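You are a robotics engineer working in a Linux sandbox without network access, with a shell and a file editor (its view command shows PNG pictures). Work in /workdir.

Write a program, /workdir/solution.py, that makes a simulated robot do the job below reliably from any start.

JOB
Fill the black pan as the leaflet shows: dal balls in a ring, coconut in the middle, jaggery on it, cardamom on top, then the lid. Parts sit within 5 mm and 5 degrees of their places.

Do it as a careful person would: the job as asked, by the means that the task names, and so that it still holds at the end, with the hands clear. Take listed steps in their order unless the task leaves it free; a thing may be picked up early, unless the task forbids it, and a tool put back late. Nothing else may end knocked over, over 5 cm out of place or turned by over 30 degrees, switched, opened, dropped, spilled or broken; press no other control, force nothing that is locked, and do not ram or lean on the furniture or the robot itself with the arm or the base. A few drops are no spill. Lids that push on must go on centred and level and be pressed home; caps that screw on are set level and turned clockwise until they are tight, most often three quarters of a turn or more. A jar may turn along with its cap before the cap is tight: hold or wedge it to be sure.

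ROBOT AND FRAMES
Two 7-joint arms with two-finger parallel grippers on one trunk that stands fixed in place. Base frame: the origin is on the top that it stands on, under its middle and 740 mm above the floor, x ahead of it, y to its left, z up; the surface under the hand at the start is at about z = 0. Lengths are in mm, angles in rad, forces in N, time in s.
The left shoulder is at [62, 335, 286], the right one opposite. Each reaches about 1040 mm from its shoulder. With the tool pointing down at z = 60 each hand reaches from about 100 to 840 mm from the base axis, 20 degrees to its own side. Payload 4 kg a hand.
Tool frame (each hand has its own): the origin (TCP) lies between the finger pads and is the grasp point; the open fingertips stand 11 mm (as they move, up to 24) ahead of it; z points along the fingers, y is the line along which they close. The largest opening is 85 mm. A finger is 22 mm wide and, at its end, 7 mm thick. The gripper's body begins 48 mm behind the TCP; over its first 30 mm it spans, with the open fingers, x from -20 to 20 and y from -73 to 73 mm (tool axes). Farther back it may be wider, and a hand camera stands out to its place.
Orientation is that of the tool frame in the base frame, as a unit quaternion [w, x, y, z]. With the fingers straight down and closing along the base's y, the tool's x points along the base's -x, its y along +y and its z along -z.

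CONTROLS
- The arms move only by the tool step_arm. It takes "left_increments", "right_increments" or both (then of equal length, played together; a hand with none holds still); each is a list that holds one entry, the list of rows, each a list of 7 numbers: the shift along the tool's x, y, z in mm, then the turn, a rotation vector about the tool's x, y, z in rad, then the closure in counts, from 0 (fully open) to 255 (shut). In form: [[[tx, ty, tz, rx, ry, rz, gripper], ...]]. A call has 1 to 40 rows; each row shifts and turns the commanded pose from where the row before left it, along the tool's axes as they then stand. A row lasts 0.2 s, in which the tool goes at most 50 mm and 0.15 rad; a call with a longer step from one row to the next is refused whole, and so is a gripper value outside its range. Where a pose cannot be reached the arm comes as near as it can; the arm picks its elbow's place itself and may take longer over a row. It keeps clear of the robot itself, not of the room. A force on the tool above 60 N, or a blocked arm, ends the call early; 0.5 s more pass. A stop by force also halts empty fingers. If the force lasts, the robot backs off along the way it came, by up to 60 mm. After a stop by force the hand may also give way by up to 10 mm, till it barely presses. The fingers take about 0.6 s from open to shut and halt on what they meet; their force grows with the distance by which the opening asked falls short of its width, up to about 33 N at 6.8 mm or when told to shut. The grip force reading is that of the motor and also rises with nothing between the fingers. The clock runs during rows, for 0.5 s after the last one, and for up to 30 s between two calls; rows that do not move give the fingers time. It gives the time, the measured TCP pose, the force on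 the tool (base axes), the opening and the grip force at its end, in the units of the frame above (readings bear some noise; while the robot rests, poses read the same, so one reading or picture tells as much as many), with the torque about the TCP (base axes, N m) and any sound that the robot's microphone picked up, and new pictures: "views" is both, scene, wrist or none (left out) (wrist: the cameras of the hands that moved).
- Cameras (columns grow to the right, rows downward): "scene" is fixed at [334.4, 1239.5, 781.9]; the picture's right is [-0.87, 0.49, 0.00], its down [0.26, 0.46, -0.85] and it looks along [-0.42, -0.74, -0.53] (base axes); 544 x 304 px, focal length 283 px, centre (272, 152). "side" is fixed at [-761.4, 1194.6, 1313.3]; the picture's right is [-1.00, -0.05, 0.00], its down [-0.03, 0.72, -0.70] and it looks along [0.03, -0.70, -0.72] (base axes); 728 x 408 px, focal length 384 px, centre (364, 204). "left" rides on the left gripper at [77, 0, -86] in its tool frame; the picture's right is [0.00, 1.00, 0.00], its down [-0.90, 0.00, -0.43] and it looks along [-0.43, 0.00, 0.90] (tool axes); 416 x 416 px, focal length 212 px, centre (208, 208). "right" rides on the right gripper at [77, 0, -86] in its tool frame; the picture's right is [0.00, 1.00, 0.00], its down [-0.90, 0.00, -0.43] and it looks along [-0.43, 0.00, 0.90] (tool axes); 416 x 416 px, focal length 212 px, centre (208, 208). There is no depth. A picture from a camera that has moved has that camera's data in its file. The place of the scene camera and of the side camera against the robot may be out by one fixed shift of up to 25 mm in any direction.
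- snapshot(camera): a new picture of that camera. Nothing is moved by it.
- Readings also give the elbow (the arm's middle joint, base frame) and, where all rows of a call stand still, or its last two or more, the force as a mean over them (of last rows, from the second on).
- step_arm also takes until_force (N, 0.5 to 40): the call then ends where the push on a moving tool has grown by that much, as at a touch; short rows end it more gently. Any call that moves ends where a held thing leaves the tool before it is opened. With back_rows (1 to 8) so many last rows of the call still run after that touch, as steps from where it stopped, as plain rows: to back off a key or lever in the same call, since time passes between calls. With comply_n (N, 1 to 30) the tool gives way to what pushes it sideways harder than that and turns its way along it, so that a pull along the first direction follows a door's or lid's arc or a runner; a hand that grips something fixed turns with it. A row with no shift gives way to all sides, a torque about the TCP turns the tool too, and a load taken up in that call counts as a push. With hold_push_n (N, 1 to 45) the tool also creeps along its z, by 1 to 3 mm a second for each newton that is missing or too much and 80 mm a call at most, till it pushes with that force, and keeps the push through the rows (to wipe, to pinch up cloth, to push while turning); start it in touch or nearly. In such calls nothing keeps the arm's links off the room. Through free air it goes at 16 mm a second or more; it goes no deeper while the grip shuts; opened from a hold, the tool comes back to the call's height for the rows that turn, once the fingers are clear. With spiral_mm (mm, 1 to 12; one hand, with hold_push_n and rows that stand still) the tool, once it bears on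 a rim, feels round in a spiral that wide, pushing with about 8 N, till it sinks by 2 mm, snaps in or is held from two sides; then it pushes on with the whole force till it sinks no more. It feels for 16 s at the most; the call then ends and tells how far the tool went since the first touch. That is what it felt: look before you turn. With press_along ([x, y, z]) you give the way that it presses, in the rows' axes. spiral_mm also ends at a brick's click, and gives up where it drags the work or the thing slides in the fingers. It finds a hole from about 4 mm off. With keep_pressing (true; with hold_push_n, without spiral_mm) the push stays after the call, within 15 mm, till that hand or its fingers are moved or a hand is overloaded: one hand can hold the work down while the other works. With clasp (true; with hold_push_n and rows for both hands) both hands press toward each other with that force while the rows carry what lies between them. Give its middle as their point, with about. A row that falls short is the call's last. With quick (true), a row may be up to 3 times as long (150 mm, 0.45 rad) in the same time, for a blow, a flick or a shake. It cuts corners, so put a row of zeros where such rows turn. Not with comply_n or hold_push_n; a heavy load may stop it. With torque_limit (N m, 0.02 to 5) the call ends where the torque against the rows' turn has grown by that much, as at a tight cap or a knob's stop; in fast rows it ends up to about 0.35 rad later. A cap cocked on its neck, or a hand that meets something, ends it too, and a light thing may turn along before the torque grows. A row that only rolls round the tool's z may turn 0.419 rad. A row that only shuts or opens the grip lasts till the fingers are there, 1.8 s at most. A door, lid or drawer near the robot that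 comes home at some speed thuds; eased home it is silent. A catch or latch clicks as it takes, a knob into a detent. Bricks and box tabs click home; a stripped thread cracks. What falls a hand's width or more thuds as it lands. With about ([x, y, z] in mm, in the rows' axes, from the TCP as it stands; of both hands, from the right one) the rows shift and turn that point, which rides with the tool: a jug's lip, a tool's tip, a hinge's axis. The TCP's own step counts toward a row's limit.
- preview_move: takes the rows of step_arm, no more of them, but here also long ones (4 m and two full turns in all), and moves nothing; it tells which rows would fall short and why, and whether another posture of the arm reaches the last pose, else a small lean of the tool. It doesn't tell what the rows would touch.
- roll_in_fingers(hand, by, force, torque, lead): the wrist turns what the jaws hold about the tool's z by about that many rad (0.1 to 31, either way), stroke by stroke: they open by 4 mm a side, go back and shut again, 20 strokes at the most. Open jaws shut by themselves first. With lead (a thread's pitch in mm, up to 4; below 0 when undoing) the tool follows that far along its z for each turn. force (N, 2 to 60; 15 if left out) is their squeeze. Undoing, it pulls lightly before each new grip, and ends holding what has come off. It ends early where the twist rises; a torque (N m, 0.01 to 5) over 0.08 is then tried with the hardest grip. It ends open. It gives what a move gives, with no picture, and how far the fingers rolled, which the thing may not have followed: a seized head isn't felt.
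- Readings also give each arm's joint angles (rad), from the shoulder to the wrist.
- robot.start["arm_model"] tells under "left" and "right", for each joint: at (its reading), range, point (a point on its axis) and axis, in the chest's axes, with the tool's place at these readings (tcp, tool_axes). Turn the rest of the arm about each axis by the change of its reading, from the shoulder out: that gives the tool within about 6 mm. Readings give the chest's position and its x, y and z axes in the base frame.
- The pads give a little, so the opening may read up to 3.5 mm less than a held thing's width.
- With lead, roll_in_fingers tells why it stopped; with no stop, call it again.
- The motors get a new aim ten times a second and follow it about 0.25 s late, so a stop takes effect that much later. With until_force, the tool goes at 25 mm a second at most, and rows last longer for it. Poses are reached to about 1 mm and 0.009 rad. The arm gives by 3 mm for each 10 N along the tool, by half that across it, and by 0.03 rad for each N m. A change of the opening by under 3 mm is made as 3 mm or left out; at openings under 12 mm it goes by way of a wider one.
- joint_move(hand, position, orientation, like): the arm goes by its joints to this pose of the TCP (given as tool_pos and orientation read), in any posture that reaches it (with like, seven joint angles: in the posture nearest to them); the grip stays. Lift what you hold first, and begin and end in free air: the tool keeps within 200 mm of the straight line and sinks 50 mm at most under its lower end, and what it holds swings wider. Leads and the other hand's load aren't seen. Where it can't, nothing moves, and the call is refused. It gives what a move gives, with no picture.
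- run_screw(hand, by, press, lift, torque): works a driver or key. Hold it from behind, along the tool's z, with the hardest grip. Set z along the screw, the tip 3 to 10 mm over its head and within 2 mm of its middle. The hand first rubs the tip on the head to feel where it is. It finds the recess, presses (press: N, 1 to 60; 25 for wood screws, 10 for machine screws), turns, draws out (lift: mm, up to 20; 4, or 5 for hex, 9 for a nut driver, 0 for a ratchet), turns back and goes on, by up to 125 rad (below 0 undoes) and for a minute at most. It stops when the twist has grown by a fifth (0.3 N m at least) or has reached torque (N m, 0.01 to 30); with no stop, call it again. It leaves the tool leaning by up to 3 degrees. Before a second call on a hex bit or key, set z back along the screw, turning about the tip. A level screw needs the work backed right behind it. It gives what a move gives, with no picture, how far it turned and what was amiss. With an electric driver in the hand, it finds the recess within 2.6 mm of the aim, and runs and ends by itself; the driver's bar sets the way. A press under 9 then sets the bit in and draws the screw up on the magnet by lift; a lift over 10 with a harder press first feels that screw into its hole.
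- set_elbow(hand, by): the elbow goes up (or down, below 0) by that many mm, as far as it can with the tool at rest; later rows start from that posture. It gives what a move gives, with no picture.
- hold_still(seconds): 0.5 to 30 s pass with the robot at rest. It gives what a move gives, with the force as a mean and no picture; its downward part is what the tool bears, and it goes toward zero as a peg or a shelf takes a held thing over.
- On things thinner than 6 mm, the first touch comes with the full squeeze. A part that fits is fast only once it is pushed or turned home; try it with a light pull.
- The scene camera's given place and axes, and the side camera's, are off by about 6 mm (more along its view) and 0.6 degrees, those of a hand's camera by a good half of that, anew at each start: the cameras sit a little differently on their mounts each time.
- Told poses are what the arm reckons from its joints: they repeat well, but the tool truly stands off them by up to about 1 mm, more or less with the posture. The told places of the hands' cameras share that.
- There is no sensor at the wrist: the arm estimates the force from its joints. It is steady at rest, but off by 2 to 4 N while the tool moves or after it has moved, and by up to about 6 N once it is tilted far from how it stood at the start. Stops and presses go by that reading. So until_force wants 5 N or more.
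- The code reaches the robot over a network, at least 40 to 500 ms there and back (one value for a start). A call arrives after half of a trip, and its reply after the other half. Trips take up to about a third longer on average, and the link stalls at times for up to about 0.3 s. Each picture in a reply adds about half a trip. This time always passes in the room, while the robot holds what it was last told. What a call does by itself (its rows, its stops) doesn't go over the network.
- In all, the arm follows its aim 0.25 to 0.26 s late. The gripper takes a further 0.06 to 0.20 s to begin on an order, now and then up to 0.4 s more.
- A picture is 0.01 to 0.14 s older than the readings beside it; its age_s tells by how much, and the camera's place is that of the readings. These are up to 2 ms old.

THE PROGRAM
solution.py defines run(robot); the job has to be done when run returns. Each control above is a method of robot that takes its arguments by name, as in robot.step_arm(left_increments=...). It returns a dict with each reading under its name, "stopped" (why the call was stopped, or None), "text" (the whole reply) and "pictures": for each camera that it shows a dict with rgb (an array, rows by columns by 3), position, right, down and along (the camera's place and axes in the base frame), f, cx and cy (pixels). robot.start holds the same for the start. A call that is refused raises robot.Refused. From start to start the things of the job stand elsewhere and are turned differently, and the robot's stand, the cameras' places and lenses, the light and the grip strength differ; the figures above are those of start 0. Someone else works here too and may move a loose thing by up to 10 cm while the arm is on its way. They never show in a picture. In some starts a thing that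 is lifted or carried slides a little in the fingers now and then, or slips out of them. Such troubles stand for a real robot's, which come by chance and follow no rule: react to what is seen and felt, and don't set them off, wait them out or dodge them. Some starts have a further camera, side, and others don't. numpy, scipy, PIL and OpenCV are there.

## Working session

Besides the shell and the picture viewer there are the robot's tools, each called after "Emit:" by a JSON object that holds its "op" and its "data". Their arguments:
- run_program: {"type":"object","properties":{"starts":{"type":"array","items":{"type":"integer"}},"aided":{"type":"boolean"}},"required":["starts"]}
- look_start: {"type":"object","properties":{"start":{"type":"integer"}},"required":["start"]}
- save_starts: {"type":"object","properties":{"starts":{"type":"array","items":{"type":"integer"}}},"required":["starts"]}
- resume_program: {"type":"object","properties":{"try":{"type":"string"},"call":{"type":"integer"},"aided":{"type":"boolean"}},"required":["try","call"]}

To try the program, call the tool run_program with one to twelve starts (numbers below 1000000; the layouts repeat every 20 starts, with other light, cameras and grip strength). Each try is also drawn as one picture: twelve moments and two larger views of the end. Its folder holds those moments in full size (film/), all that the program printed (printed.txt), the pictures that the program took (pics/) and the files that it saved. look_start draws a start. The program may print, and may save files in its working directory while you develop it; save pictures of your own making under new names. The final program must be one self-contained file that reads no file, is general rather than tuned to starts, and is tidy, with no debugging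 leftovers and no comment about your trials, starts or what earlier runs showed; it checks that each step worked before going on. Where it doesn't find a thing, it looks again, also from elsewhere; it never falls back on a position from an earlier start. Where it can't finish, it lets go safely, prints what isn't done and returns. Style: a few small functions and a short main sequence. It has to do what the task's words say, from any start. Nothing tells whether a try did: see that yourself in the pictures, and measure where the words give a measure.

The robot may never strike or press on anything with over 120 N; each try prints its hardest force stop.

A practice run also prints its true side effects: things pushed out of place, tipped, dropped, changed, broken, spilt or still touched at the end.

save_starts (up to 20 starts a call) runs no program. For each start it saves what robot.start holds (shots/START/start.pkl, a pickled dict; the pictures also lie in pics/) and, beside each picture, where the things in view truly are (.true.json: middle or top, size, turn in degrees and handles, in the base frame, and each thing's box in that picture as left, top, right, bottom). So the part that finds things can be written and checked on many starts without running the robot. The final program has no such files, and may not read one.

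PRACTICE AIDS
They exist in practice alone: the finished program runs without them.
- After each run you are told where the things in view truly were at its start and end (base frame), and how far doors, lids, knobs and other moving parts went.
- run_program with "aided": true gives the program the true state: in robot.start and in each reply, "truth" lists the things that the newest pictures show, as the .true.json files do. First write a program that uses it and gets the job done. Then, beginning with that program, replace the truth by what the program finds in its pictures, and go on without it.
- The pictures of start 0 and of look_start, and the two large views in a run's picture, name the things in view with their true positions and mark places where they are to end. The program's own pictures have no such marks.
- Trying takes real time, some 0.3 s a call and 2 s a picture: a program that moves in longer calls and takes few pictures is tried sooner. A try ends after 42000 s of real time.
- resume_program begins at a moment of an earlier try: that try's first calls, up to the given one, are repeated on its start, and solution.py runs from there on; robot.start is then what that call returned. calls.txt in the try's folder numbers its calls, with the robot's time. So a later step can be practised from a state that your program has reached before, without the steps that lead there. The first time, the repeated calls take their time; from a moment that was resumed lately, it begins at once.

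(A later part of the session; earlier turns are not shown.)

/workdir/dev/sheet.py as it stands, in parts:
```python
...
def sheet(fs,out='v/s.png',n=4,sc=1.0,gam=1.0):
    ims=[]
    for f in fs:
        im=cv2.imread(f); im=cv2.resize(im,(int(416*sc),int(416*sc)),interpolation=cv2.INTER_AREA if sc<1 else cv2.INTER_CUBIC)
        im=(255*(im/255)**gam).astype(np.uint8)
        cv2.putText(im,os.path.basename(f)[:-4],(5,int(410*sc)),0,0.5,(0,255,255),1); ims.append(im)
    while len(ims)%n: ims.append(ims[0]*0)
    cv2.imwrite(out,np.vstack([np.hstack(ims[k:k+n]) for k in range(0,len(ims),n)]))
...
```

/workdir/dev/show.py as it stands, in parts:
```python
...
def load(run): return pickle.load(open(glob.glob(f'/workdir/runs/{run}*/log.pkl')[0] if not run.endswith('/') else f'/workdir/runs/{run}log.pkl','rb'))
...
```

```bash
cd /workdir && cat dev/podpart.py dev/lidpart.py dev/mainpart.py dev/trace.py; ls dev runs
```

```text
def garnish(left, right, table):
    pass


# ---------------------------------------------------------------- the lid

def pan_under_lid(view, table):
    """The pan's middle, from the ring of balls seen through the glass."""
    balls = np.array([pos[:2] for pos in find_parts(view, 'ball', table) if apart(pos, table.pan) < 190]).reshape(-1, 2)
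    ring = np.array([place_of(table, step)[:2] for step in range(6)])
    shifts = (balls[:, None] - ring).reshape(-1, 2)
    agreeing = [shifts[apart(shifts, shift) < 6] for shift in sorted(shifts, key=norm)]
    best = max(agreeing, key=len, default=[])
    return table.pan + best.mean(0) if len(best) >= 3 else table.pan


def locate_lid(hand, table):
    for shift, height in (((0, 290), 200), ((40, 200), 280), ((40, 400), 280), ((-100, 290), 280)):
        xy = table.pan + shift
        pos = find_lid(hand.look_at(xy, height, hand.bearing(xy) + rad(50)))
        if pos is not None:
            return pos
    return None


def lid_on_pan(hand, table):
    """The lid's outline if it lies on the pan, well or badly."""
    view = hand.look_at(table.pan, 190, hand.wound(table.handle - rad(80), table.pan, PI), 20)
    shifted = pan_under_lid(view, table)
    if apart(shifted, table.pan) > 2.5:
        table.pan = shifted
    fit = fit_round(view, 'pale', at(table.pan, LID_SEAT), LID_RIM, (40, 16, 8, 4), .05)
    return fit if fit.quality > .35 and abs(fit.grown) < 12 else None


def carry_lid(hand, table, base):
    """Take the lid by its knob, centre it over the pan and let it down until it bears."""
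    yaw = (hand.bearing(base) + hand.bearing(table.pan)) / 2 + rad(70)
    hand.opening = 70
    hand.travel(base + [0, 0, KNOB_GRIP + 42], yaw)
    fit = fit_round(hand.look(), 'pale', base, LID_RIM, least=.05)
    if fit.quality < .25 or apart(fit.pos, base) > 8:
        return
    if hand.lower(fit.pos + [0, 0, KNOB_GRIP]) < 8:
        hand.grip(0)
    hand.move(at(hand.pos, LID_SEAT + KNOB_GRIP + 35), yaw, step=20)
    if hand.width > 20 and hand.holding:
        hand.move(at(table.pan, hand.pos[2]), yaw, step=25)
        view = hand.look()
        shifted = pan_under_lid(view, table)
        if apart(shifted, table.pan) > 4:
            table.pan = shifted
        held = fit_round(view, 'pale', hand.pos - [0, 0, KNOB_GRIP], LID_RIM, least=.05)
        aim = table.pan + ((hand.pos - held.pos)[:2] if held.quality > .25 else 0)
        hand.move(at(aim, LID_SEAT + KNOB_GRIP + 18), yaw, step=15)
        hand.lower(at(aim, LID_SEAT + KNOB_GRIP - 1))
    hand.grip(70)
    hand.move(at(hand.pos, 190), yaw, step=20)


def cover(hand, table):
    fit = None
    for _ in range(6):
        base = fit.pos if fit else locate_lid(hand, table)
        if base is not None:
            carry_lid(hand, table, base)
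        fit = lid_on_pan(hand, table)
        if fit and apart(fit.pos, table.pan) < NEAR and abs(fit.grown) < 2:
            return
    raise Trouble('the lid could not be seated')


# ---------------------------------------------------------------- the job

def prepare(left, right, table):
    for hand in (left, right):
        hand.move(at(hand.pos, 340), 0)
    for hand in (left, right):
        hand.move(np.array([440, 420 * hand.side, 340.]), 0)
        hand.straighten()
    calibrate(left, table)
    left.park()
    calibrate(right, table)
    locate_tray(right, table)


def withdraw(hand):
    """Set down whatever is still held, and take the hand clear of the work."""
    if hand.holding:
        hand.lower(at(hand.pos, 25))
        hand.grip(min(hand.width + 10, 85))
    hand.park()


def run(robot):
    left, right = Hand(robot, 'left'), Hand(robot, 'right')
    table = SimpleNamespace(pan=np.array([400., 40]), handle=PI / 4, tray=None, loose=[], in_pan=[],
                            near=[NEAR] * 8, step=0)
    try:
        prepare(left, right, table)
        fill(right, table)
        table.step = 8
        garnish(left, right, table)
        table.step = 9
        right.park()
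        cover(left, table)
    except (Trouble, robot.Refused) as reason:
        print(f'Not done: {", ".join(STEPS[table.step:])} ({reason}).')
    for hand in sorted((left, right), key=lambda hand: not hand.holding):
        withdraw(hand)


# ---- development tracing
import functools, pickle, os
np.set_printoptions(precision=1, suppress=True, linewidth=220)
OUT = open('trace.txt', 'w', buffering=1); DEPTH = [0]; CALLS = [0]
def fmt(v):
    if isinstance(v, Hand): return v.name[0].upper()
    if isinstance(v, View): return 'view'
    if isinstance(v, SimpleNamespace):
        return 'T' if hasattr(v, 'near') else '<' + ' '.join(f'{k}={fmt(x)}' for k, x in vars(v).items() if k != 'points') + '>'
    if isinstance(v, (float, np.floating)): return f'{v:.2f}'
    if isinstance(v, (list, tuple)): return '(' + ' '.join(map(fmt, v))[:400] + ')'
    return str(v)[:80].replace('\n', ' ')
def say(*a): print(CALLS[0], ' ' * DEPTH[0], *map(fmt, a), file=OUT)
def traced(f):
    @functools.wraps(f)
    def g(*a, **k):
        DEPTH[0] += 1
        try: r = f(*a, **k)
        finally: DEPTH[0] -= 1
        say(f.__name__, [x for x in a if not isinstance(x, (View, list))], '->', r)
        if f.__name__ == 'first_open_step':
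            t = a[1]; say('   pan', t.pan, np.degrees(t.handle), 'off', np.array([min([apart(p, place_of(t, s)) for k, p in t.in_pan if k == STEPS[s]] or [99]) for s in range(8)]))
            pickle.dump((t, [(h.mount, h.white, h.yaw, h.opening) for h in HANDS], CALLS[0]), open('state.pkl', 'wb'))
        return r
    return g
for _n in 'solve_mount first_open_step choose_part pick put fit_part find_tray lid_on_pan pan_under_lid locate_lid carry_lid find_pod fit_pod plan_pod take_pod pod_roll roll_over set_pod'.split():
    if _n in globals() and _n != 'fit_part': globals()[_n] = traced(globals()[_n])
HANDS = []
_init, _play, _move, _grip, _look = Hand.__init__, Hand.play, Hand.move, Hand.grip, Hand.look
def __init(s, *a): _init(s, *a); HANDS.append(s)
def _wrapcall(robot, name):
    f = getattr(robot, name)
    def g(**k):
        r = f(**k); CALLS[0] += 1; g.last = LAST[0] = r
        if 'out of reach' in r.get('text', ''): say('REACH', [l[50:200] for l in r['text'].split('\n') if 'out of reach' in l][0][-75:], HANDS[0].pos, HANDS[1].pos)
        if r.get('stopped'): say('STOP', r['stopped'][15:85])
        return r
    return g
LAST = [None]
def __move(s, pos, *a, **k):
    r = _move(s, pos, *a, **k)
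    if not r: say('short', s, pos, s.pos - pos, str(k))
    return r
def __grip(s, w): _grip(s, w); say('grip', w, s.width, LAST[0][s.name + '_gripper_force'], s.pos, np.degrees(s.yaw))
Hand.__init__, Hand.move, Hand.grip = __init, __move, __grip
_run = run
def run(robot):
    R = SimpleNamespace(start=robot.start, Refused=robot.Refused, **{n: _wrapcall(robot, n) for n in ('step_arm', 'snapshot', 'joint_move')})
    (globals().get('dev_run') or _run)(R)
dev:
a.py
b.py
c.py
cal.pkl
card.py
collect.py
core.py
data.py
fp.pkl
gr.py
leaf.py
leaf2.py
lib.py
lib2.py
lidpart.py
mainpart.py
mk.sh
podpart.py
see.py
sheet.py
show.py
t1.py
t10.py
t11.py
t12.py
t2.py
t3.py
t4.py
t5.py
t6.py
t7.py
t8.py
t9.py
trace.py

runs:
002_start0
003_start5
005_start0
006_start5
007_start2
008_start2
009_start2
010_start2
011_start14
012_start13
013_start1
013_start10
013_start16
013_start18
013_start20
013_start25
013_start27
013_start36
013_start4
013_start6
013_start8
013_start9
014_start36
015_start18
015_start25
015_start36
016_start1
016_start18
016_start27
016_start36
017_start18
018_start18
018_start27
019_start18
019_start38
020_start1
020_start18
020_start27
021_start13
021_start14
022_start33
022_start34
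023_start14
```

```bash
cd /workdir && cat dev/sheet.py | head -30; ls runs/023_start14 runs/023_start14/pics | head -80; grep -n "" runs/023_start14/trace.txt | sed -n 60,130p
```

```text
import sys,glob,cv2,numpy as np,os
def sheet(fs,out='v/s.png',n=4,sc=1.0,gam=1.0):
    ims=[]
    for f in fs:
        im=cv2.imread(f); im=cv2.resize(im,(int(416*sc),int(416*sc)),interpolation=cv2.INTER_AREA if sc<1 else cv2.INTER_CUBIC)
        im=(255*(im/255)**gam).astype(np.uint8)
        cv2.putText(im,os.path.basename(f)[:-4],(5,int(410*sc)),0,0.5,(0,255,255),1); ims.append(im)
    while len(ims)%n: ims.append(ims[0]*0)
    cv2.imwrite(out,np.vstack([np.hstack(ims[k:k+n]) for k in range(0,len(ims),n)]))
if __name__=='__main__':
    d=glob.glob(f'runs/{sys.argv[1]}_*')[0]
    fs=[f for f in sorted(glob.glob(d+'/pics/*.png')) if ('left' in f or 'right' in f) and '000_' not in f]
    a,b=int(sys.argv[2]),int(sys.argv[3]); print(len(fs))
    sheet(fs[a:b],n=int(sys.argv[4]) if len(sys.argv)>4 else 4,sc=float(sys.argv[5]) if len(sys.argv)>5 else 1)
runs/023_start14:
calls.txt
film
film.png
pics
printed.txt
solution.py
state.pkl
trace.txt

runs/023_start14/pics:
000_left.json
000_left.png
000_right.json
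000_right.png
000_scene.json
000_scene.png
000_side.json
000_side.png
011_left.json
011_left.png
015_left.json
015_left.png
019_left.json
019_left.png
023_left.json
023_left.png
026_left.json
026_left.png
033_right.json
033_right.png
037_right.json
037_right.png
041_right.json
041_right.png
045_right.json
045_right.png
048_right.json
048_right.png
052_right.json
052_right.png
056_right.json
056_right.png
060_right.json
060_right.png
063_right.json
063_right.png
071_right.json
071_right.png
079_right.json
079_right.png
082_right.json
082_right.png
086_right.json
086_right.png
093_right.json
093_right.png
100_right.json
100_right.png
104_right.json
104_right.png
107_right.json
107_right.png
114_right.json
114_right.png
121_right.json
121_right.png
125_right.json
125_right.png
128_right.json
128_right.png
135_right.json
135_right.png
142_right.json
142_right.png
146_right.json
146_right.png
149_right.json
149_right.png
156_right.json
60:167     pan [375.9  29.6] 45.15 off [ 1.   1.8  0.9  2.6  2.8  1.7 99.  99. ]
61:170   find_tray () -> <pos=[ 358.9 -261.1] yaw=-0.00>
62:170  choose_part (R T 6) -> [ 423.7 -335.3    4.2]
63:176   grip 49.80 49.20 6.90 [ 423.6 -335.7   28.4] -85.70
64:177   STOP 2 (right hand): the held thing left the tool; the commanded pose is no
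65:179   STOP 11 (right hand): the force on the tool changed by as much as was asked
66:180   STOP 2 (right hand): the force on the tool changed by as much as was asked;
67:180   short R [ 423.6 -336.1   29.7] [ 0.1  0.2 13.6] {'until_force': 6}
68:181   grip 68 68.00 0.20 [ 423.7 -335.9   43.3] -85.70
69:182  pick (R T coconut [ 423.7 -335.3    4.2] 0.00) -> False
70:185  first_open_step (R T) -> 6
71:185     pan [376.1  29.2] 45.16 off [ 1.   1.6  1.   2.4  2.6  1.8 99.  99. ]
72:188   find_tray () -> <pos=[ 358.8 -260.7] yaw=-0.00>
73:188  choose_part (R T 6) -> [ 424.2 -335.3    4.2]
74:194   grip 49.40 49.60 2.10 [ 424.5 -335.5   29.1] -45.39
75:195  pick (R T coconut [ 424.2 -335.3    4.2] 0.40) -> True
76:196   STOP 10 (right hand): the held thing left the tool; the commanded pose is n
77:199   grip 60 60.00 0.10 [375.9  28.9  88. ] -56.46
78:200  put (R T 6 [ 424.2 -335.3    4.2]) -> None
79:203  first_open_step (R T) -> 4
80:203     pan [375.8  29.3] 45.20 off [ 0.9  1.8  0.9  2.4 11.   1.6 99.  99. ]
81:203  choose_part (R T 4) -> [378.8 -29.1   4.9]
82:208   STOP 8 (right hand): the force on the tool changed by as much as was asked;
83:209   STOP 4 (right hand): the force on the tool changed by as much as was asked;
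84:211   grip 42.20 43.60 2.60 [376.5 -31.   31.3] -112.17
85:212  pick (R T ball [378.8 -29.1   4.9] 0.00) -> True
86:215   STOP 13 (right hand): the held thing left the tool; the commanded pose is n
87:216   grip 51 50.80 0.00 [376.2 -40.2  31.6] -92.75
88:217  put (R T 4 [378.8 -29.1   4.9]) -> None
89:220  first_open_step (R T) -> 4
90:220     pan [376.   25.5] 44.89 off [ 0.8  1.8  0.9  2.2  4.6  2.  99.  99. ]
91:220  choose_part (R T 4) -> [377.3 -39.1   4.9]
92:226   grip 42.20 43.20 3.10 [374.4 -41.7  30.5] -102.66
93:227  pick (R T ball [377.3 -39.1   4.9] 0.00) -> True
94:230   STOP 4 (right hand): the force on the tool changed by as much as was asked;
95:231   STOP 2 (right hand): the force on the tool changed by as much as was asked;
96:231   short R [375.9 -43.5  31.2] [-0.7  0.  45.7] {'until_force': 6}
97:232   grip 51 50.80 0.00 [375.1 -43.4  77. ] -82.87
98:233  put (R T 4 [377.3 -39.1   4.9]) -> None
99:236  first_open_step (R T) -> 4
100:236     pan [375.7  25.7] 44.89 off [ 0.7  1.7  0.9  2.3 45.4  1.7 99.  99. ]
101:236  choose_part (R T 4) -> [389.1   0.    4.9]
102:242   grip 42.20 43.60 2.90 [389.    0.3  31. ] -20.04
103:243  pick (R T ball [389.1   0.    4.9] 0.00) -> True
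104:246   STOP 5 (right hand): the force on the tool changed by as much as was asked;
105:247   STOP 3 (right hand): the force on the tool changed by as much as was asked;
106:248   STOP 2 (right hand): the force on the tool changed by as much as was asked;
107:248   short R [375.6 -43.3  31.2] [ 0.1  0.6 43.7] {'until_force': 6}
108:249   grip 51 50.80 0.20 [375.6 -43.3  75.1] -92.43
109:250  put (R T 4 [389.1   0.    4.9]) -> None
110:253  first_open_step (R T) -> 4
111:253     pan [375.9  25.5] 44.88 off [ 0.7  1.8  0.8  2.5 25.1  1.5 99.  99. ]
112:253  choose_part (R T 4) -> [353.1 -32.6   4.9]
113:259   STOP 2 (right hand): the force on the tool changed by as much as was asked;
114:259   short R [356.3 -32.8  30.6] [ 0.1 -0.3 39.8] {'until_force': 6}
115:260  pick (R T ball [353.1 -32.6   4.9] 0.00) -> False
116:263  first_open_step (R T) -> 4
117:263     pan [376.   25.5] 44.88 off [ 0.7  1.7  1.   2.4 25.4  1.4 96.3 99. ]
118:263  choose_part (R T 4) -> [353.3 -31.8   4.9]
119:269   grip 41.80 41.60 0.00 [353.6 -33.   30.7] -59.33
120:272   grip 54 53.60 0.10 [355.  -33.4  32.5] -59.33
121:273  pick (R T ball [353.3 -31.8   4.9] 0.40) -> False
122:276  first_open_step (R T) -> 4
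123:276     pan [376.1  25.6] 44.86 off [ 0.7  1.7  1.   2.4 24.   1.8 99.  99. ]
124:276  choose_part (R T 4) -> [354.4 -32.7   4.9]
125:281   STOP 2 (right hand): the force on the tool changed by as much as was asked;
126:282   STOP 3 (right hand): the force on the tool changed by as much as was asked;
127:282   short R [357.8 -31.8  30.6] [ 0.1  0.7 42.3] {'until_force': 6}
128:283  pick (R T ball [354.4 -32.7   4.9] 0.80) -> False
129:286  first_open_step (R T) -> 4
130:286     pan [376.   25.5] 44.87 off [ 0.7  1.8  0.9  2.3 25.   1.8 99.  99. ]
```

```bash
cd /workdir && ls runs/023_start14/pics/*.png | sed 's/.*\///' | tr '\n' ' '; grep -n "" runs/023_start14/calls.txt | sed -n 210,250p | cut -c1-220
```

```text
000_left.png 000_right.png 000_scene.png 000_side.png 011_left.png 015_left.png 019_left.png 023_left.png 026_left.png 033_right.png 037_right.png 041_right.png 045_right.png 048_right.png 052_right.png 056_right.png 060_right.png 063_right.png 071_right.png 079_right.png 082_right.png 086_right.png 093_right.png 100_right.png 104_right.png 107_right.png 114_right.png 121_right.png 125_right.png 128_right.png 135_right.png 142_right.png 146_right.png 149_right.png 156_right.png 163_right.png 166_right.png 173_right.png 179_right.png 183_right.png 186_right.png 192_right.png 199_right.png 202_right.png 205_right.png 219_right.png 222_right.png 225_right.png 233_right.png 238_right.png 241_right.png 250_right.png 256_right.png 260_right.png 266_right.png 273_right.png 277_right.png 283_right.png 292_right.png 295_right.png 302_right.png 305_right.png 316_right.png 319_right.png 326_right.png 330_right.png 337_right.png 340_right.png 347_right.png 210:210 343.9 s step_arm
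211:211 345.0 s step_arm
212:212 346.4 s step_arm
213:213 347.7 s step_arm
214:214 348.0 s snapshot
215:215 351.4 s step_arm
216:216 352.6 s step_arm
217:217 354.3 s step_arm
218:218 355.5 s step_arm
219:219 358.0 s step_arm
220:220 358.2 s snapshot
221:221 361.4 s step_arm
222:222 363.1 s step_arm
223:223 363.4 s snapshot
224:224 364.6 s step_arm
225:225 367.2 s step_arm
226:226 368.3 s step_arm
227:227 369.7 s step_arm
228:228 371.0 s step_arm
229:229 371.3 s snapshot
230:230 373.1 s step_arm
231:231 374.3 s step_arm
232:232 375.5 s step_arm
233:233 376.6 s step_arm
234:234 377.8 s step_arm
235:235 379.9 s step_arm
236:236 380.2 s snapshot
237:237 381.9 s step_arm
238:238 384.2 s step_arm
239:239 384.5 s snapshot
240:240 385.6 s step_arm
241:241 388.1 s step_arm
242:242 389.3 s step_arm
243:243 390.8 s step_arm
244:244 393.9 s step_arm
245:245 394.1 s snapshot
246:246 396.1 s step_arm
247:247 397.3 s step_arm
248:248 398.6 s step_arm
249:249 399.7 s step_arm
250:250 400.9 s step_arm
```

```bash
cd /workdir && python3 -c "
import sys; sys.path.insert(0,'dev')
from sheet import sheet
sheet([f'runs/023_start14/pics/{n}_right.png' for n in (205,219,222,225,233,238,241,250)],n=4,sc=1)"
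```

```text
(no output)
```

View /workdir/v/s.png

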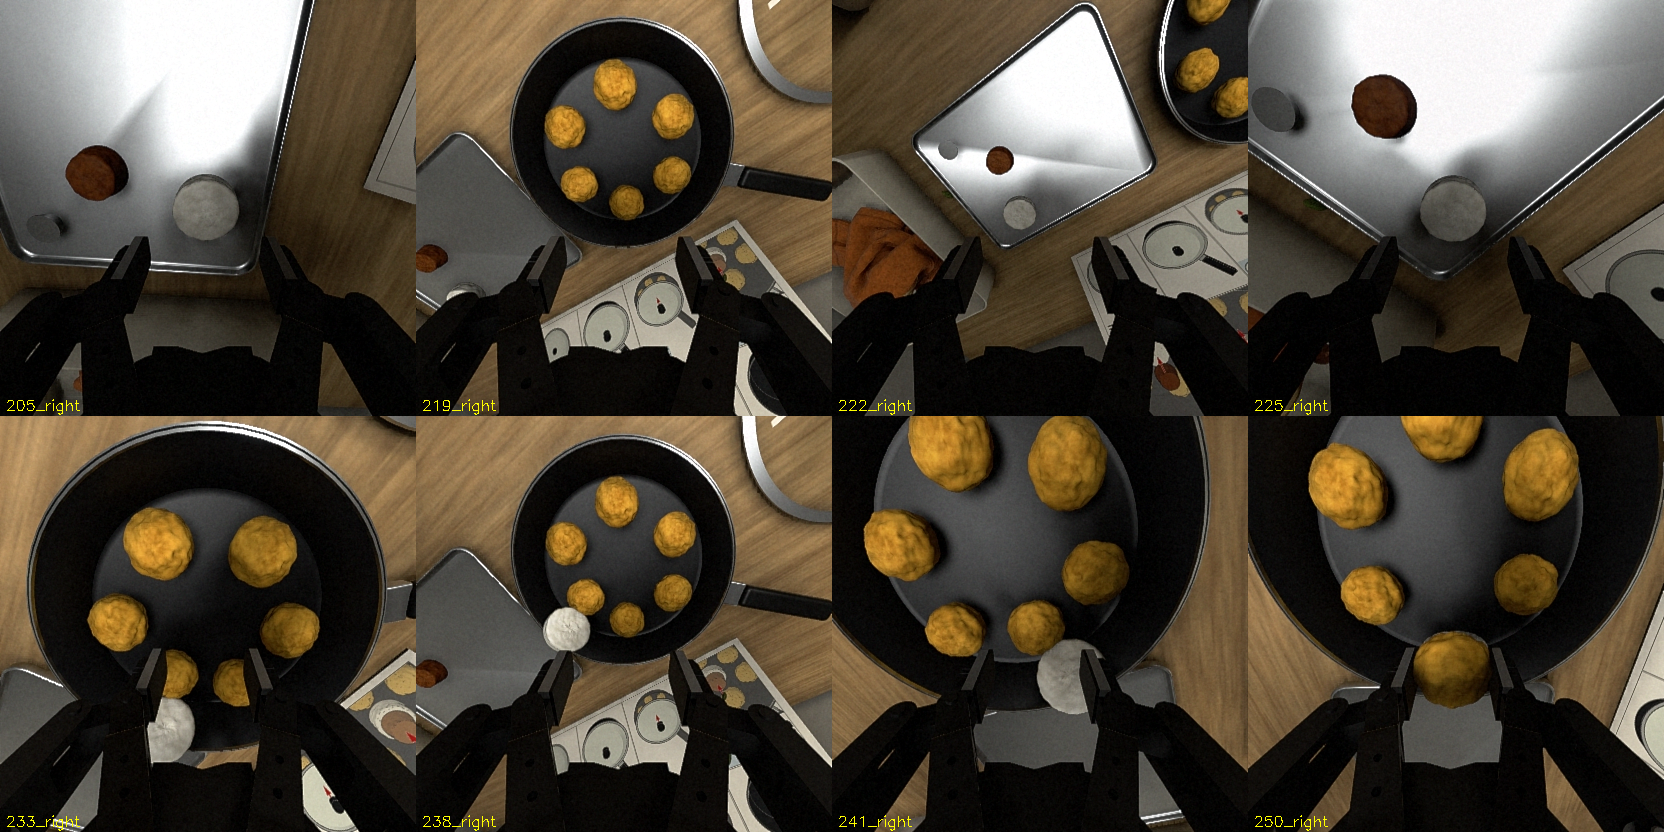

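```bash
cd /workdir && ls runs/013_start1 runs/019_start38; for d in runs/013_* ; do echo $d $(grep -i -E "coco" $d/printed.txt | head -3 | cut -c1-150); done; grep -n -i "coco" runs/01[4-9]*/printed.txt | cut -c1-200 | head -40
```

```text
runs/013_start1:
calls.txt
film
film.png
log.pkl
pics
printed.txt
solution.py

runs/019_start38:
calls.txt
film
film.png
out.pkl
pics
printed.txt
solution.py
runs/013_start1 coconut cake [4.1, 46.4, 5.4, 46.4] 5.6 [0.3 1. 0. ] [0.2 0.1 0.6] [0. 0.] 15.0 0 [0.913, 0.73, -0.058, 1.166, 0.035, 1.246, 2.115]
runs/013_start10 coconut cake [3.8, 48.0, 2.8, 48.0] 3.1 [ 0.1 -0.8 -0.1] [ 1.5 -0.8 0.6] [1. 0.] 15.0 0 [0.859, 0.646, -0.037, 1.328, 0.023, 1.176, 2.124]
runs/013_start16 coconut cake [2.2, 48.8, 1.6, 48.8] 1.9 [-0.6 0.9 -0.3] [-0.4 -0.4 0.2] [-0.4 -0.6] 15.0 0 [1.038, 0.705, -0.061, 1.216, 0.037, 1.218, 2.11]
runs/013_start18 coconut cake [2.1, 48.8, 1.5, 48.4] 0.0 [0.7 0.3 1.5] [1. 0.4 1. ] [0. 0.] 15.0 0 [0.777, 0.553, -0.066, 1.494, 0.044, 1.096, 2.107]
runs/013_start20 coconut cake [2.7, 48.4, 3.0, 48.4] 2.9 [ 0. -0.6 -0.1] [ 0. -0.2 -0.2] [-1. -1.] 15.0 0 [0.768, 0.536, -0.077, 1.531, 0.049, 1.084, 2.096]
runs/013_start25 coconut cake [5.5, 47.6, 1.4, 50.8] 0.1 [ 0.4 0.8 -0.8] [-0.4 -0.5 -0.7] [ 53.6 -386.6] 14.0 0 [0.775, 0.562, -0.091, 1.478, 0.059, 1.108, 2.091]
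runs/013_start27 coconut cake [4.4, 46.5, 4.7, 46.5] 4.0 [-0.2 0.4 0.1] [-0.1 -1.5 1. ] [-0.6 -1.4] 15.0 0 [0.792, 0.59, -0.117, 1.436, 0.077, 1.122, 2.077]
runs/013_start36 coconut cake [3.4, 47.9, 3.4, 47.9] 2.6 [-0.3 0.3 0.2] [-0.2 -0.2 0.5] [-0.4 0.4] 15.0 0 [1.033, 0.707, -0.082, 1.215, 0.056, 1.22, 2.101]
runs/013_start4 coconut cake [3.4, 48.7, 3.1, 48.7] 3.2 [ 0.1 -0.2 0.3] [0.3 0. 0.6] [ 0. -1.] 15.0 0 [0.878, 0.557, -0.11, 1.497, 0.059, 1.089, 2.096]
runs/013_start6 coconut cake [2.6, 48.0, 2.7, 48.0] 1.9 [-0.1 -0.1 0.2] [ 1.3 -0.7 0.6] [ 1.4 -0.4] 15.0 0 [0.939, 0.572, -0.127, 1.468, 0.075, 1.108, 2.079]
runs/013_start8 coconut cake [2.7, 48.4, 2.7, 48.4] 2.3 [0.1 0.1 0.9] [-0.6 -0.4 1.2] [-0.8 -0.2] 15.0 0 [0.833, 0.625, -0.066, 1.367, 0.038, 1.147, 2.11]
runs/013_start9 coconut cake [3.0, 48.4, 2.3, 48.4] 2.7 [-0.4 -0.5 0.6] [-0.5 0.1 0.6] [-0.6 0.5] 15.0 0 [0.695, 0.501, -0.124, 1.592, 0.068, 1.051, 2.091]
```

```bash
cd /workdir && for d in runs/013_* ; do echo $d $(grep -i -E "^jag" $d/printed.txt | head -1 | cut -c1-100); done; grep -h -i "^dal\|^ball" runs/013_start1/printed.txt runs/013_start16/printed.txt | cut -c1-100; grep -n "grip\b\|GRIP\|asks\|4[0-9]\.[0-9]" runs/013_start1/solution.py | head; python3 - <<'E'
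import json
t=json.load(open('/workdir/start0/pics/000_right.true.json')) if __import__('os').path.exists('/workdir/start0/pics/000_right.true.json') else None
print(t)
E
```

```text
runs/013_start1 jaggery block [3.8, 39.2, 4.4, 39.2] 3.9 [0. 0.6 0.3] [ 0.8 -0.6 0.1] [1. 0.] 36.0 0 [0.922, 0.723
runs/013_start10 jaggery block [24.7, 35.6, 0.2, 38.4] 0.0 [0.2 0.1 0.1] [-0.2 2. -0.8] [ -40. -350.] 15.0 0 [0.843
runs/013_start16 jaggery block [3.8, 40.0, 3.6, 40.0] 3.8 [ 0.8 0.6 -0.9] [-1. -0. -0.8] [-1.4 0.4] 36.0 0 [1.035
runs/013_start18 jaggery block [1.9, 39.4, 1.5, 38.6] 1.8 [ 1.1 -0.4 0.8] [ 0.4 -1.6 0.2] [ 0. -1.] 36.0 0 [0.731,
runs/013_start20 jaggery block [3.6, 39.7, 3.4, 39.7] 0.1 [ 0.2 -0.3 -0.7] [-0.7 -0.3 -0.4] [ -20. -132.] 27.0 70 [0.
runs/013_start25 jaggery block [2.5, 39.1, 3.3, 39.1] 3.0 [ 0.1 -0.4 -0.6] [-0.7 0.7 -0.1] [-1.4 0.4] 16.0 0 [0.742
runs/013_start27 jaggery block [3.9, 39.6, 4.5, 39.6] 4.3 [-0.5 -0.5 -0. ] [-0. 1.1 -0.3] [0.4 1.6] 36.0 0 [0.768,
runs/013_start36 jaggery block [0.0, 38.2, 0.0, 38.2] 0.1 [-0.3 -0.5 -0. ] [ 0.9 -1. 0.8] [ 75.6 -388.6] 15.0 0 [1
runs/013_start4 jaggery block [19.2, 38.1, 0.4, 39.2] 17.5 [0.7 0.6 1.1] [ 0.9 -0.5 0.1] [ 0. -1.] 36.0 0 [0.855, 0
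runs/013_start6 jaggery block [2.1, 39.3, 2.2, 39.3] 2.5 [0. 0.8 0.8] [-0.4 1. 0.3] [0.4 1.6] 36.0 0 [0.918, 0.5
runs/013_start8 jaggery block [3.8, 39.2, 4.0, 39.2] 3.9 [-0.5 0.2 0.3] [ 0. -0.2 0.5] [ 0.2 -0.2] 36.0 0 [0.829
runs/013_start9 jaggery block [2.6, 39.3, 2.7, 39.3] 2.9 [ 0.2 0.5 -0.7] [ 1. -1.1 0.5] [ 1.4 -1.5] 36.0 0 [0.682
dal ball [1.2, 42.0, 2.2, 42.0] 1.8 [ 0.5  0.  -0.8] [-1.3  0.2 -1.1] [-1.8  0.5] 22.0 0 [0.848, 0.7
dal ball [35.0, 40.8, 0.1, 41.6] 0.0 [0.2 0.1 0.1] [ 0.   0.1 -0.2] [ 58. -34.] 22.0 0 [0.873, 0.731
dal ball [4.7, 43.2, 4.2, 43.2] 3.6 [ 0.4  0.8 -0.6] [-0.  -1.5 -0.2] [-0.2 -1.5] 22.0 0 [0.899, 0.7
dal ball [4.8, 43.6, 4.8, 43.6] 4.5 [ 0.3 -0.1 -0.7] [0.9 0.4 0.4] [0.8 0.5] 22.0 0 [0.897, 0.737, -
dal ball [4.3, 43.6, 4.7, 43.6] 4.5 [0.6 0.1 0.1] [0.  0.1 0.6] [0. 1.] 22.0 0 [0.941, 0.731, -0.016
dal ball [4.3, 43.6, 4.6, 43.6] 4.4 [ 0.   0.8 -0.2] [0.  1.2 1. ] [0.2 1.5] 22.0 0 [0.967, 0.726, 0
dal ball [3.3, 44.0, 2.5, 43.5] 3.3 [-0.8 -0.6 -0.1] [-1.  -0.2  0.4] [-0.7 -0.1] 22.0 0 [0.953, 0.7
dal ball [2.3, 43.5, 2.4, 43.5] 2.7 [ 0.1 -0.1 -0.3] [-1.3 -0.1  0.1] [-1.6 -0.6] 22.0 0 [1.005, 0.7
dal ball [3.2, 43.5, 2.7, 43.5] 3.2 [-0.2  0.1 -0.3] [-0.  -0.8  0.6] [-0.2 -1.2] 22.0 0 [1.018, 0.7
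dal ball [3.3, 43.5, 2.6, 43.5] 2.6 [0.9 0.1 0.4] [ 1.5 -0.3  0.7] [-0.  -1.2] 22.0 0 [1.035, 0.71, 
dal ball [2.1, 43.5, 2.4, 43.5] 2.4 [-0.3  0.  -0.2] [ 1.3  0.4 -0.2] [ 0.8 -0.6] 22.0 0 [1.08, 0.70
dal ball [2.8, 43.2, 2.6, 43.2] 3.9 [ 0.1 -0.3 -0.8] [-0.2  0.9 -0.4] [-0.5 -0.1] 22.0 0 [1.066, 0.7
38:    def grip(s,w): s.open=w; return s.run([np.zeros(6)])
60:    return np.array(t['centre'][:2])-49.5*np.array([np.cos(a),np.sin(a)]),a
83:        A.grip(wg); f=[A.gf,A.w]; A.run([np.zeros(6)]); f+=[A.gf,A.w]
88:        A.grip(w+10); A.go(P3(p,110),yawp,tilt,step=20)
93:        carry('dal ball',b,44,41.8,8,c+69*np.array([np.cos(ang),np.sin(ang)]),5.2,wrap(ang,A.az(c)-rad(115),np.pi))
95:    carry('coconut cake',TR['coconut cake']['centre'],52,47.5,7,c,5.2,yp)
108:    L.go(P3(c,110),yaw); L.look('lid low'); L.go(P3(c,68),yaw,step=5,until_force=6); L.grip(0); L.go(P3(c,150),yaw,step=20)
111:    L.grip(60); L.go(P3(c,170),yaw,step=20); overview(L); print(TR['glass lid'],c)
None
```

```bash
cd /workdir && python3 - <<'E'
import pickle
o=pickle.load(open('runs/021_start14/out.pkl','rb')) if __import__('os').path.exists('runs/021_start14/out.pkl') else None
print(type(o))
import glob,json
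f=sorted(glob.glob('shots/14/pics/*.true.json'))
print(f)
for x in json.load(open(f[-1])):
    print(x if isinstance(x,str) else {k:v for k,v in x.items() if k!='box'})
E
```

```text
<class 'NoneType'>
['shots/14/pics/000_left.true.json', 'shots/14/pics/000_right.true.json', 'shots/14/pics/000_scene.true.json', 'shots/14/pics/000_side.true.json']
time_s
things
```

```bash
cd /workdir && python3 - <<'E'
import json,glob
for s in (14,13,1,4,18,0):
  for f in sorted(glob.glob(f'shots/{s}/pics/*.true.json')):
    t=[x for x in json.load(open(f))['things'] if 'card' in x['name']]
    if t: print(s,t[0]); break
E
sed -n 1,200p runs/022_start34/solution.py | tail -60; cat runs/022_start34/printed.txt | cut -c1-200 | head -30
```

```text
14 {'name': 'large cardamom', 'centre': [335.0, -422.0, 4.0], 'size': [9.0, 21.0, 8.0], 'yaw': 112.0, 'tilt': 114, 'foot_top_z': [-2.0, 9.0]}
13 {'name': 'large cardamom', 'centre': [249.0, -525.0, 4.0], 'size': [9.0, 21.0, 8.0], 'yaw': 100.0, 'tilt': 180, 'foot_top_z': [0.0, 9.0]}
1 {'name': 'large cardamom', 'centre': [475.0, -248.0, 16.0], 'size': [9.0, 21.0, 8.0], 'yaw': 98.0, 'tilt': 0, 'foot_top_z': [12.0, 21.0]}
4 {'name': 'large cardamom', 'centre': [324.0, -372.0, 9.0], 'size': [9.0, 21.0, 8.0], 'yaw': 2.0, 'tilt': 49, 'foot_top_z': [-2.0, 20.0]}
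18 {'name': 'large cardamom', 'centre': [414.0, -397.0, 9.0], 'size': [9.0, 21.0, 8.0], 'yaw': 164.0, 'tilt': 22, 'foot_top_z': [2.0, 17.0]}
0 {'name': 'large cardamom', 'centre': [269.0, -332.0, 8.0], 'size': [9.0, 21.0, 8.0], 'yaw': 67.0, 'tilt': 0, 'foot_top_z': [4.0, 13.0]}
        n=int(max(np.linalg.norm((b-a)[:3])/step,np.linalg.norm((b-a)[3:])/.12))+1
        q,R=s.p,s.R; rows=[]
        for c in np.linspace(a,b,n+1)[1:]:
            Q=s.lean(c[:3],frame(c[3],c[4:])); rows.append(np.r_[R.T@(c[:3]-q),Rot.from_matrix(R.T@Q).as_rotvec()]); q,R=c[:3],Q
        s.yaw=yaw; r=s.run(rows,**k); s.err=s.p-p; return r
    def grip(s,w): s.open=w; return s.run([np.zeros(6)])
    def jmove(s,p,yaw):
        w=np.array(p)+[0,0,309.5]-s.sh; d=np.linalg.norm(w); az=s.az(p); sg=-s.side
        j2=np.pi/2-np.arcsin(w[2]/d)-np.arccos((421**2+d*d-314**2)/(842*d)); j4=np.arccos((d*d-421**2-314**2)/(2*421*314))
        like=[float(v) for v in (sg*az,j2,0,j4,0,np.pi-j2-j4,np.pi+sg*(yaw-az))]
        s.yaw=yaw; s.read(s.robot.joint_move(hand=s.name,position=list(map(float,p)),orientation=np.roll(Rot.from_matrix(frame(yaw)).as_quat(),1).tolist(),like=like))
    def look(s,tag):
        r=s.robot.snapshot(camera=s.name)
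        LOG.append(dict(tag=tag,hand=s.name,pic=r['pictures'][s.name],truth=r['truth'],p=s.p,R=s.R,w=s.w,yaw=s.yaw,j=s.r[s.name+'_joint angles']))
        for t in r['truth']:
            if t['name']!='dal ball': TR[t['name']]=t
        return r['truth']
    def camat(s,xy,z,yaw,back=0):
        s.go(P3(xy,z)+frame(yaw)@[back-77,0,0],yaw)
TR={}
def pod():
    t=TR['large cardamom']; return t['centre'],t['yaw'],t['tilt']
def run(robot):
    try: main(robot)
    finally: pass
def unit(a): return np.array([np.cos(a),np.sin(a)])
def main(robot):
    L,A=Hand(robot,'left'),Hand(robot,'right')
    for H in (L,A): H.go(P3(H.p,340),0)
    L.go([430,450,340],0); L.jmove([430,450,340],rad(90))
    A.go([450,-260,340],0); A.jmove([450,-260,340],rad(-60))
    A.go([350,-330,280],rad(-90)); A.look('survey'); A.go([400,0,280],rad(-90)); A.look('survey')
    t=TR['black puran pan']; pc=np.array(t['centre'][:2])-49.5*unit(rad(t['yaw']+135)); pc=pc+[0,0]
    tr=TR['ingredient tray']; c=np.array(pod()[0]); print(pod())
    y=-163+tr['centre'][1] if c[1]-tr['centre'][1]<-150 else c[1]+5
    yaw=rad(-90); A.open=28; A.go([c[0],y,130],yaw); A.go([c[0],y,c[2]-4+24.5],yaw,step=5,until_force=6)
    for w in range(25,5,-3):
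        A.grip(w)
        if A.gf>2: break
    print('fetch',A.w,A.gf); A.go(P3(A.p,130),yaw,step=15); A.go(P3(pc,130),yaw); A.go(P3(pc,30.5),yaw,step=10); A.grip(A.w+6); A.go(P3(pc,70),yaw); A.look('pod')
    rng=np.random.default_rng(int(c[0])); out=open('tr.txt','w'); sg=1
    for k in range(70):
        c,py,tl=pod(); c=np.array(c)
        if np.hypot(*(c[:2]-pc))>84: print('lost',c); break
        if tl==0:
            yaw=wrap(rad(py),rad(-110),np.pi); A.open=29
            A.go(P3(c,50),yaw); A.go(P3(c,5+tip(20)+.7),yaw,step=6); A.grip(19.3); w=A.w; A.go(P3(c,90),yaw,step=15)
            yaw=rad(-90); a=rad(66); R=frame(yaw,(0,-a)); d=tip(20)-3.7; st=pc+62*R[:2,2]/np.hypot(*R[:2,2]); q=P3(st,5+13.5)
            A.go(P3(pc,100),yaw); A.go(q+[0,0,70]-R[:,2]*d,yaw,(0,-a)); A.go(q+[0,0,12]-R[:,2]*d,yaw,(0,-a),step=15); A.go(q-R[:,2]*d,yaw,(0,-a),step=4,until_force=8)
            A.grip(27); A.go(A.p+[0,0,60],yaw,(0,-a),step=15); A.go(P3(pc,80),rad(-180)); A.look('pod'); print('reroll',w,pod()[2],file=out); sg=rng.choice([-1,1]); continue
        yaw=wrap(rad(py+90),rad(-180),np.pi); A.open=17; ask=rng.choice([5,6.5])
        A.go(P3(c,50),yaw); A.go(P3(c,5+tip(9)+.7),yaw,step=6); A.grip(ask); w0=A.w; A.go(P3(c,60),yaw,step=15); w=A.w; f=A.gf; A.look('held'); ht=pod()[2]
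        sg=-sg; a=rad(sg*rng.choice([36,46,56])); yaw=rad(-180)
        R=frame(yaw,(a,0)); d=tip(9)-3.7; st=pc+58*R[:2,2]/np.hypot(*R[:2,2])
        q=P3(st,5+3.2+12*abs(np.sin(a)))
        A.go(q+[0,0,70]-R[:,2]*d,yaw,(a,0))
        A.go(q-R[:,2]*d+[0,0,12],yaw,(a,0),step=15); A.go(q-R[:,2]*d,yaw,(a,0),step=4,until_force=8); e=A.err
        op=rng.choice([14,18]); A.grip(op); A.go(A.p+[0,0,60],yaw,(a,0),step=15); A.go(P3(pc,80),yaw); A.look('pod')
        print(tl,'ask',ask,'w',w0,w,f,'held',ht,'a',round(np.degrees(a)),'op',op,'->',pod()[2],(np.array(pod()[0][:2])-st).round(),file=out)
    out.close()
([335.0, -422.0, 4.0], 112.0, 114)
fetch 9.2 4.3
STOP stopped in row 3 (right hand): the force on the tool changed by as much as was asked; the commanded pose now l
STOP stopped in row 7 (right hand): the held thing left the tool; the commanded pose is now the measured one
STOP stopped in row 3 (right hand): the force on the tool changed by as much as was asked; the commanded pose now l
STOP stopped in row 3 (right hand): the force on the tool changed by as much as was asked; the commanded pose now l
lost [378. -57.   9.]
```

```bash
cd /workdir && python3 - <<'E'
import json,glob
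for s in range(20):
  d={}
  for f in sorted(glob.glob(f'shots/{s}/pics/*.true.json')):
    for x in json.load(open(f))['things']: d[x['name']]=x
  print(s,[(k[:8],d[k].get('yaw'),d[k].get('tilt')) for k in d if k.split()[-1] in('cardamom','pan','lid','cake','block','tray')])
print(d['black puran pan'],d['jaggery block'],d['coconut cake'],d['glass lid'])
E
```

```text
0 [('black pu', -90.0, 0), ('coconut ', 88.0, 0), ('jaggery ', 88.0, 0), ('large ca', 67.0, 0), ('glass li', -90.0, 0), ('ingredie', -92.0, 0)]
1 [('black pu', -90.0, 0), ('coconut ', 90.0, 0), ('jaggery ', 90.0, 0), ('large ca', 98.0, 0), ('glass li', -90.0, 0), ('ingredie', -90.0, 0)]
2 [('black pu', -91.0, 0), ('coconut ', 90.0, 0), ('jaggery ', 90.0, 0), ('large ca', 141.0, 0), ('glass li', -91.0, 0), ('ingredie', -90.0, 0)]
3 [('black pu', -92.0, 0), ('coconut ', 90.0, 0), ('jaggery ', 90.0, 0), ('large ca', -108.0, 0), ('glass li', -92.0, 0), ('ingredie', -90.0, 0)]
4 [('black pu', -90.0, 0), ('coconut ', 90.0, 0), ('jaggery ', 90.0, 0), ('large ca', 2.0, 49), ('glass li', -90.0, 0), ('ingredie', -90.0, 0)]
5 [('black pu', -91.0, 0), ('coconut ', 94.0, 0), ('jaggery ', 94.0, 0), ('large ca', -144.0, 0), ('glass li', -91.0, 0), ('ingredie', -86.0, 0)]
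6 [('black pu', -90.0, 0), ('coconut ', 94.0, 0), ('jaggery ', 94.0, 0), ('large ca', 137.0, 0), ('glass li', -90.0, 0), ('ingredie', -86.0, 0)]
7 [('black pu', -89.0, 0), ('coconut ', 90.0, 0), ('jaggery ', 90.0, 0), ('large ca', 127.0, 0), ('glass li', -89.0, 0), ('ingredie', -90.0, 0)]
8 [('black pu', -92.0, 0), ('coconut ', 89.0, 0), ('jaggery ', 89.0, 0), ('large ca', -110.0, 0), ('glass li', -92.0, 0), ('ingredie', -91.0, 0)]
9 [('black pu', -94.0, 0), ('coconut ', 85.0, 0), ('jaggery ', 85.0, 0), ('large ca', 86.0, 0), ('glass li', -94.0, 0), ('ingredie', -95.0, 0)]
10 [('black pu', -90.0, 0), ('coconut ', 90.0, 0), ('jaggery ', 90.0, 0), ('large ca', -90.0, 114), ('glass li', -90.0, 0), ('ingredie', -90.0, 0)]
11 [('black pu', -93.0, 0), ('coconut ', 96.0, 0), ('jaggery ', 96.0, 0), ('large ca', 94.0, 0), ('glass li', -93.0, 0), ('ingredie', -84.0, 0)]
12 [('black pu', -92.0, 0), ('coconut ', 95.0, 0), ('jaggery ', 95.0, 0), ('large ca', 10.0, 0), ('glass li', -92.0, 0), ('ingredie', -85.0, 0)]
13 [('black pu', -92.0, 0), ('coconut ', 90.0, 0), ('jaggery ', 90.0, 0), ('large ca', 100.0, 180), ('glass li', -92.0, 0), ('ingredie', -90.0, 0)]
14 [('black pu', -90.0, 0), ('coconut ', 90.0, 0), ('jaggery ', 90.0, 0), ('large ca', 112.0, 114), ('glass li', -90.0, 0), ('ingredie', -90.0, 0)]
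15 [('black pu', -91.0, 0), ('coconut ', 90.0, 0), ('jaggery ', 90.0, 0), ('large ca', 83.0, 0), ('glass li', -91.0, 0), ('ingredie', -90.0, 0)]
16 [('black pu', -91.0, 0), ('coconut ', 90.0, 0), ('jaggery ', 90.0, 0), ('large ca', 73.0, 114), ('glass li', -91.0, 0), ('ingredie', -90.0, 0)]
17 [('black pu', -93.0, 0), ('coconut ', 90.0, 0), ('jaggery ', 90.0, 0), ('glass li', -93.0, 0), ('ingredie', -90.0, 0)]
18 [('black pu', -90.0, 0), ('coconut ', 90.0, 0), ('jaggery ', 90.0, 0), ('large ca', 164.0, 22), ('glass li', -90.0, 0), ('ingredie', -90.0, 0)]
19 [('black pu', -90.0, 0), ('coconut ', 92.0, 0), ('jaggery ', 92.0, 0), ('large ca', -176.0, 0), ('glass li', -90.0, 0), ('ingredie', -88.0, 0)]
{'name': 'black puran pan', 'centre': [403.0, 85.0, 25.0], 'size': [310.0, 310.0, 49.0], 'yaw': -90.0, 'tilt': 0, 'foot_top_z': [0.0, 49.0], 'box': [88, 192, 170, 268]} {'name': 'jaggery block', 'centre': [337.0, -305.0, 15.0], 'size': [42.0, 42.0, 22.0], 'yaw': 92.0, 'tilt': 0, 'foot_top_z': [4.0, 26.0], 'box': [150, 149, 160, 159]} {'name': 'coconut cake', 'centre': [424.0, -325.0, 14.0], 'size': [54.0, 54.0, 20.0], 'yaw': 92.0, 'tilt': 0, 'foot_top_z': [4.0, 24.0], 'box': [129, 149, 142, 160]} {'name': 'glass lid', 'centre': [358.0, 340.0, 34.0], 'size': [242.0, 242.0, 67.0], 'yaw': -90.0, 'tilt': 0, 'foot_top_z': [0.0, 67.0], 'box': [110, 255, 176, 316]}
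```

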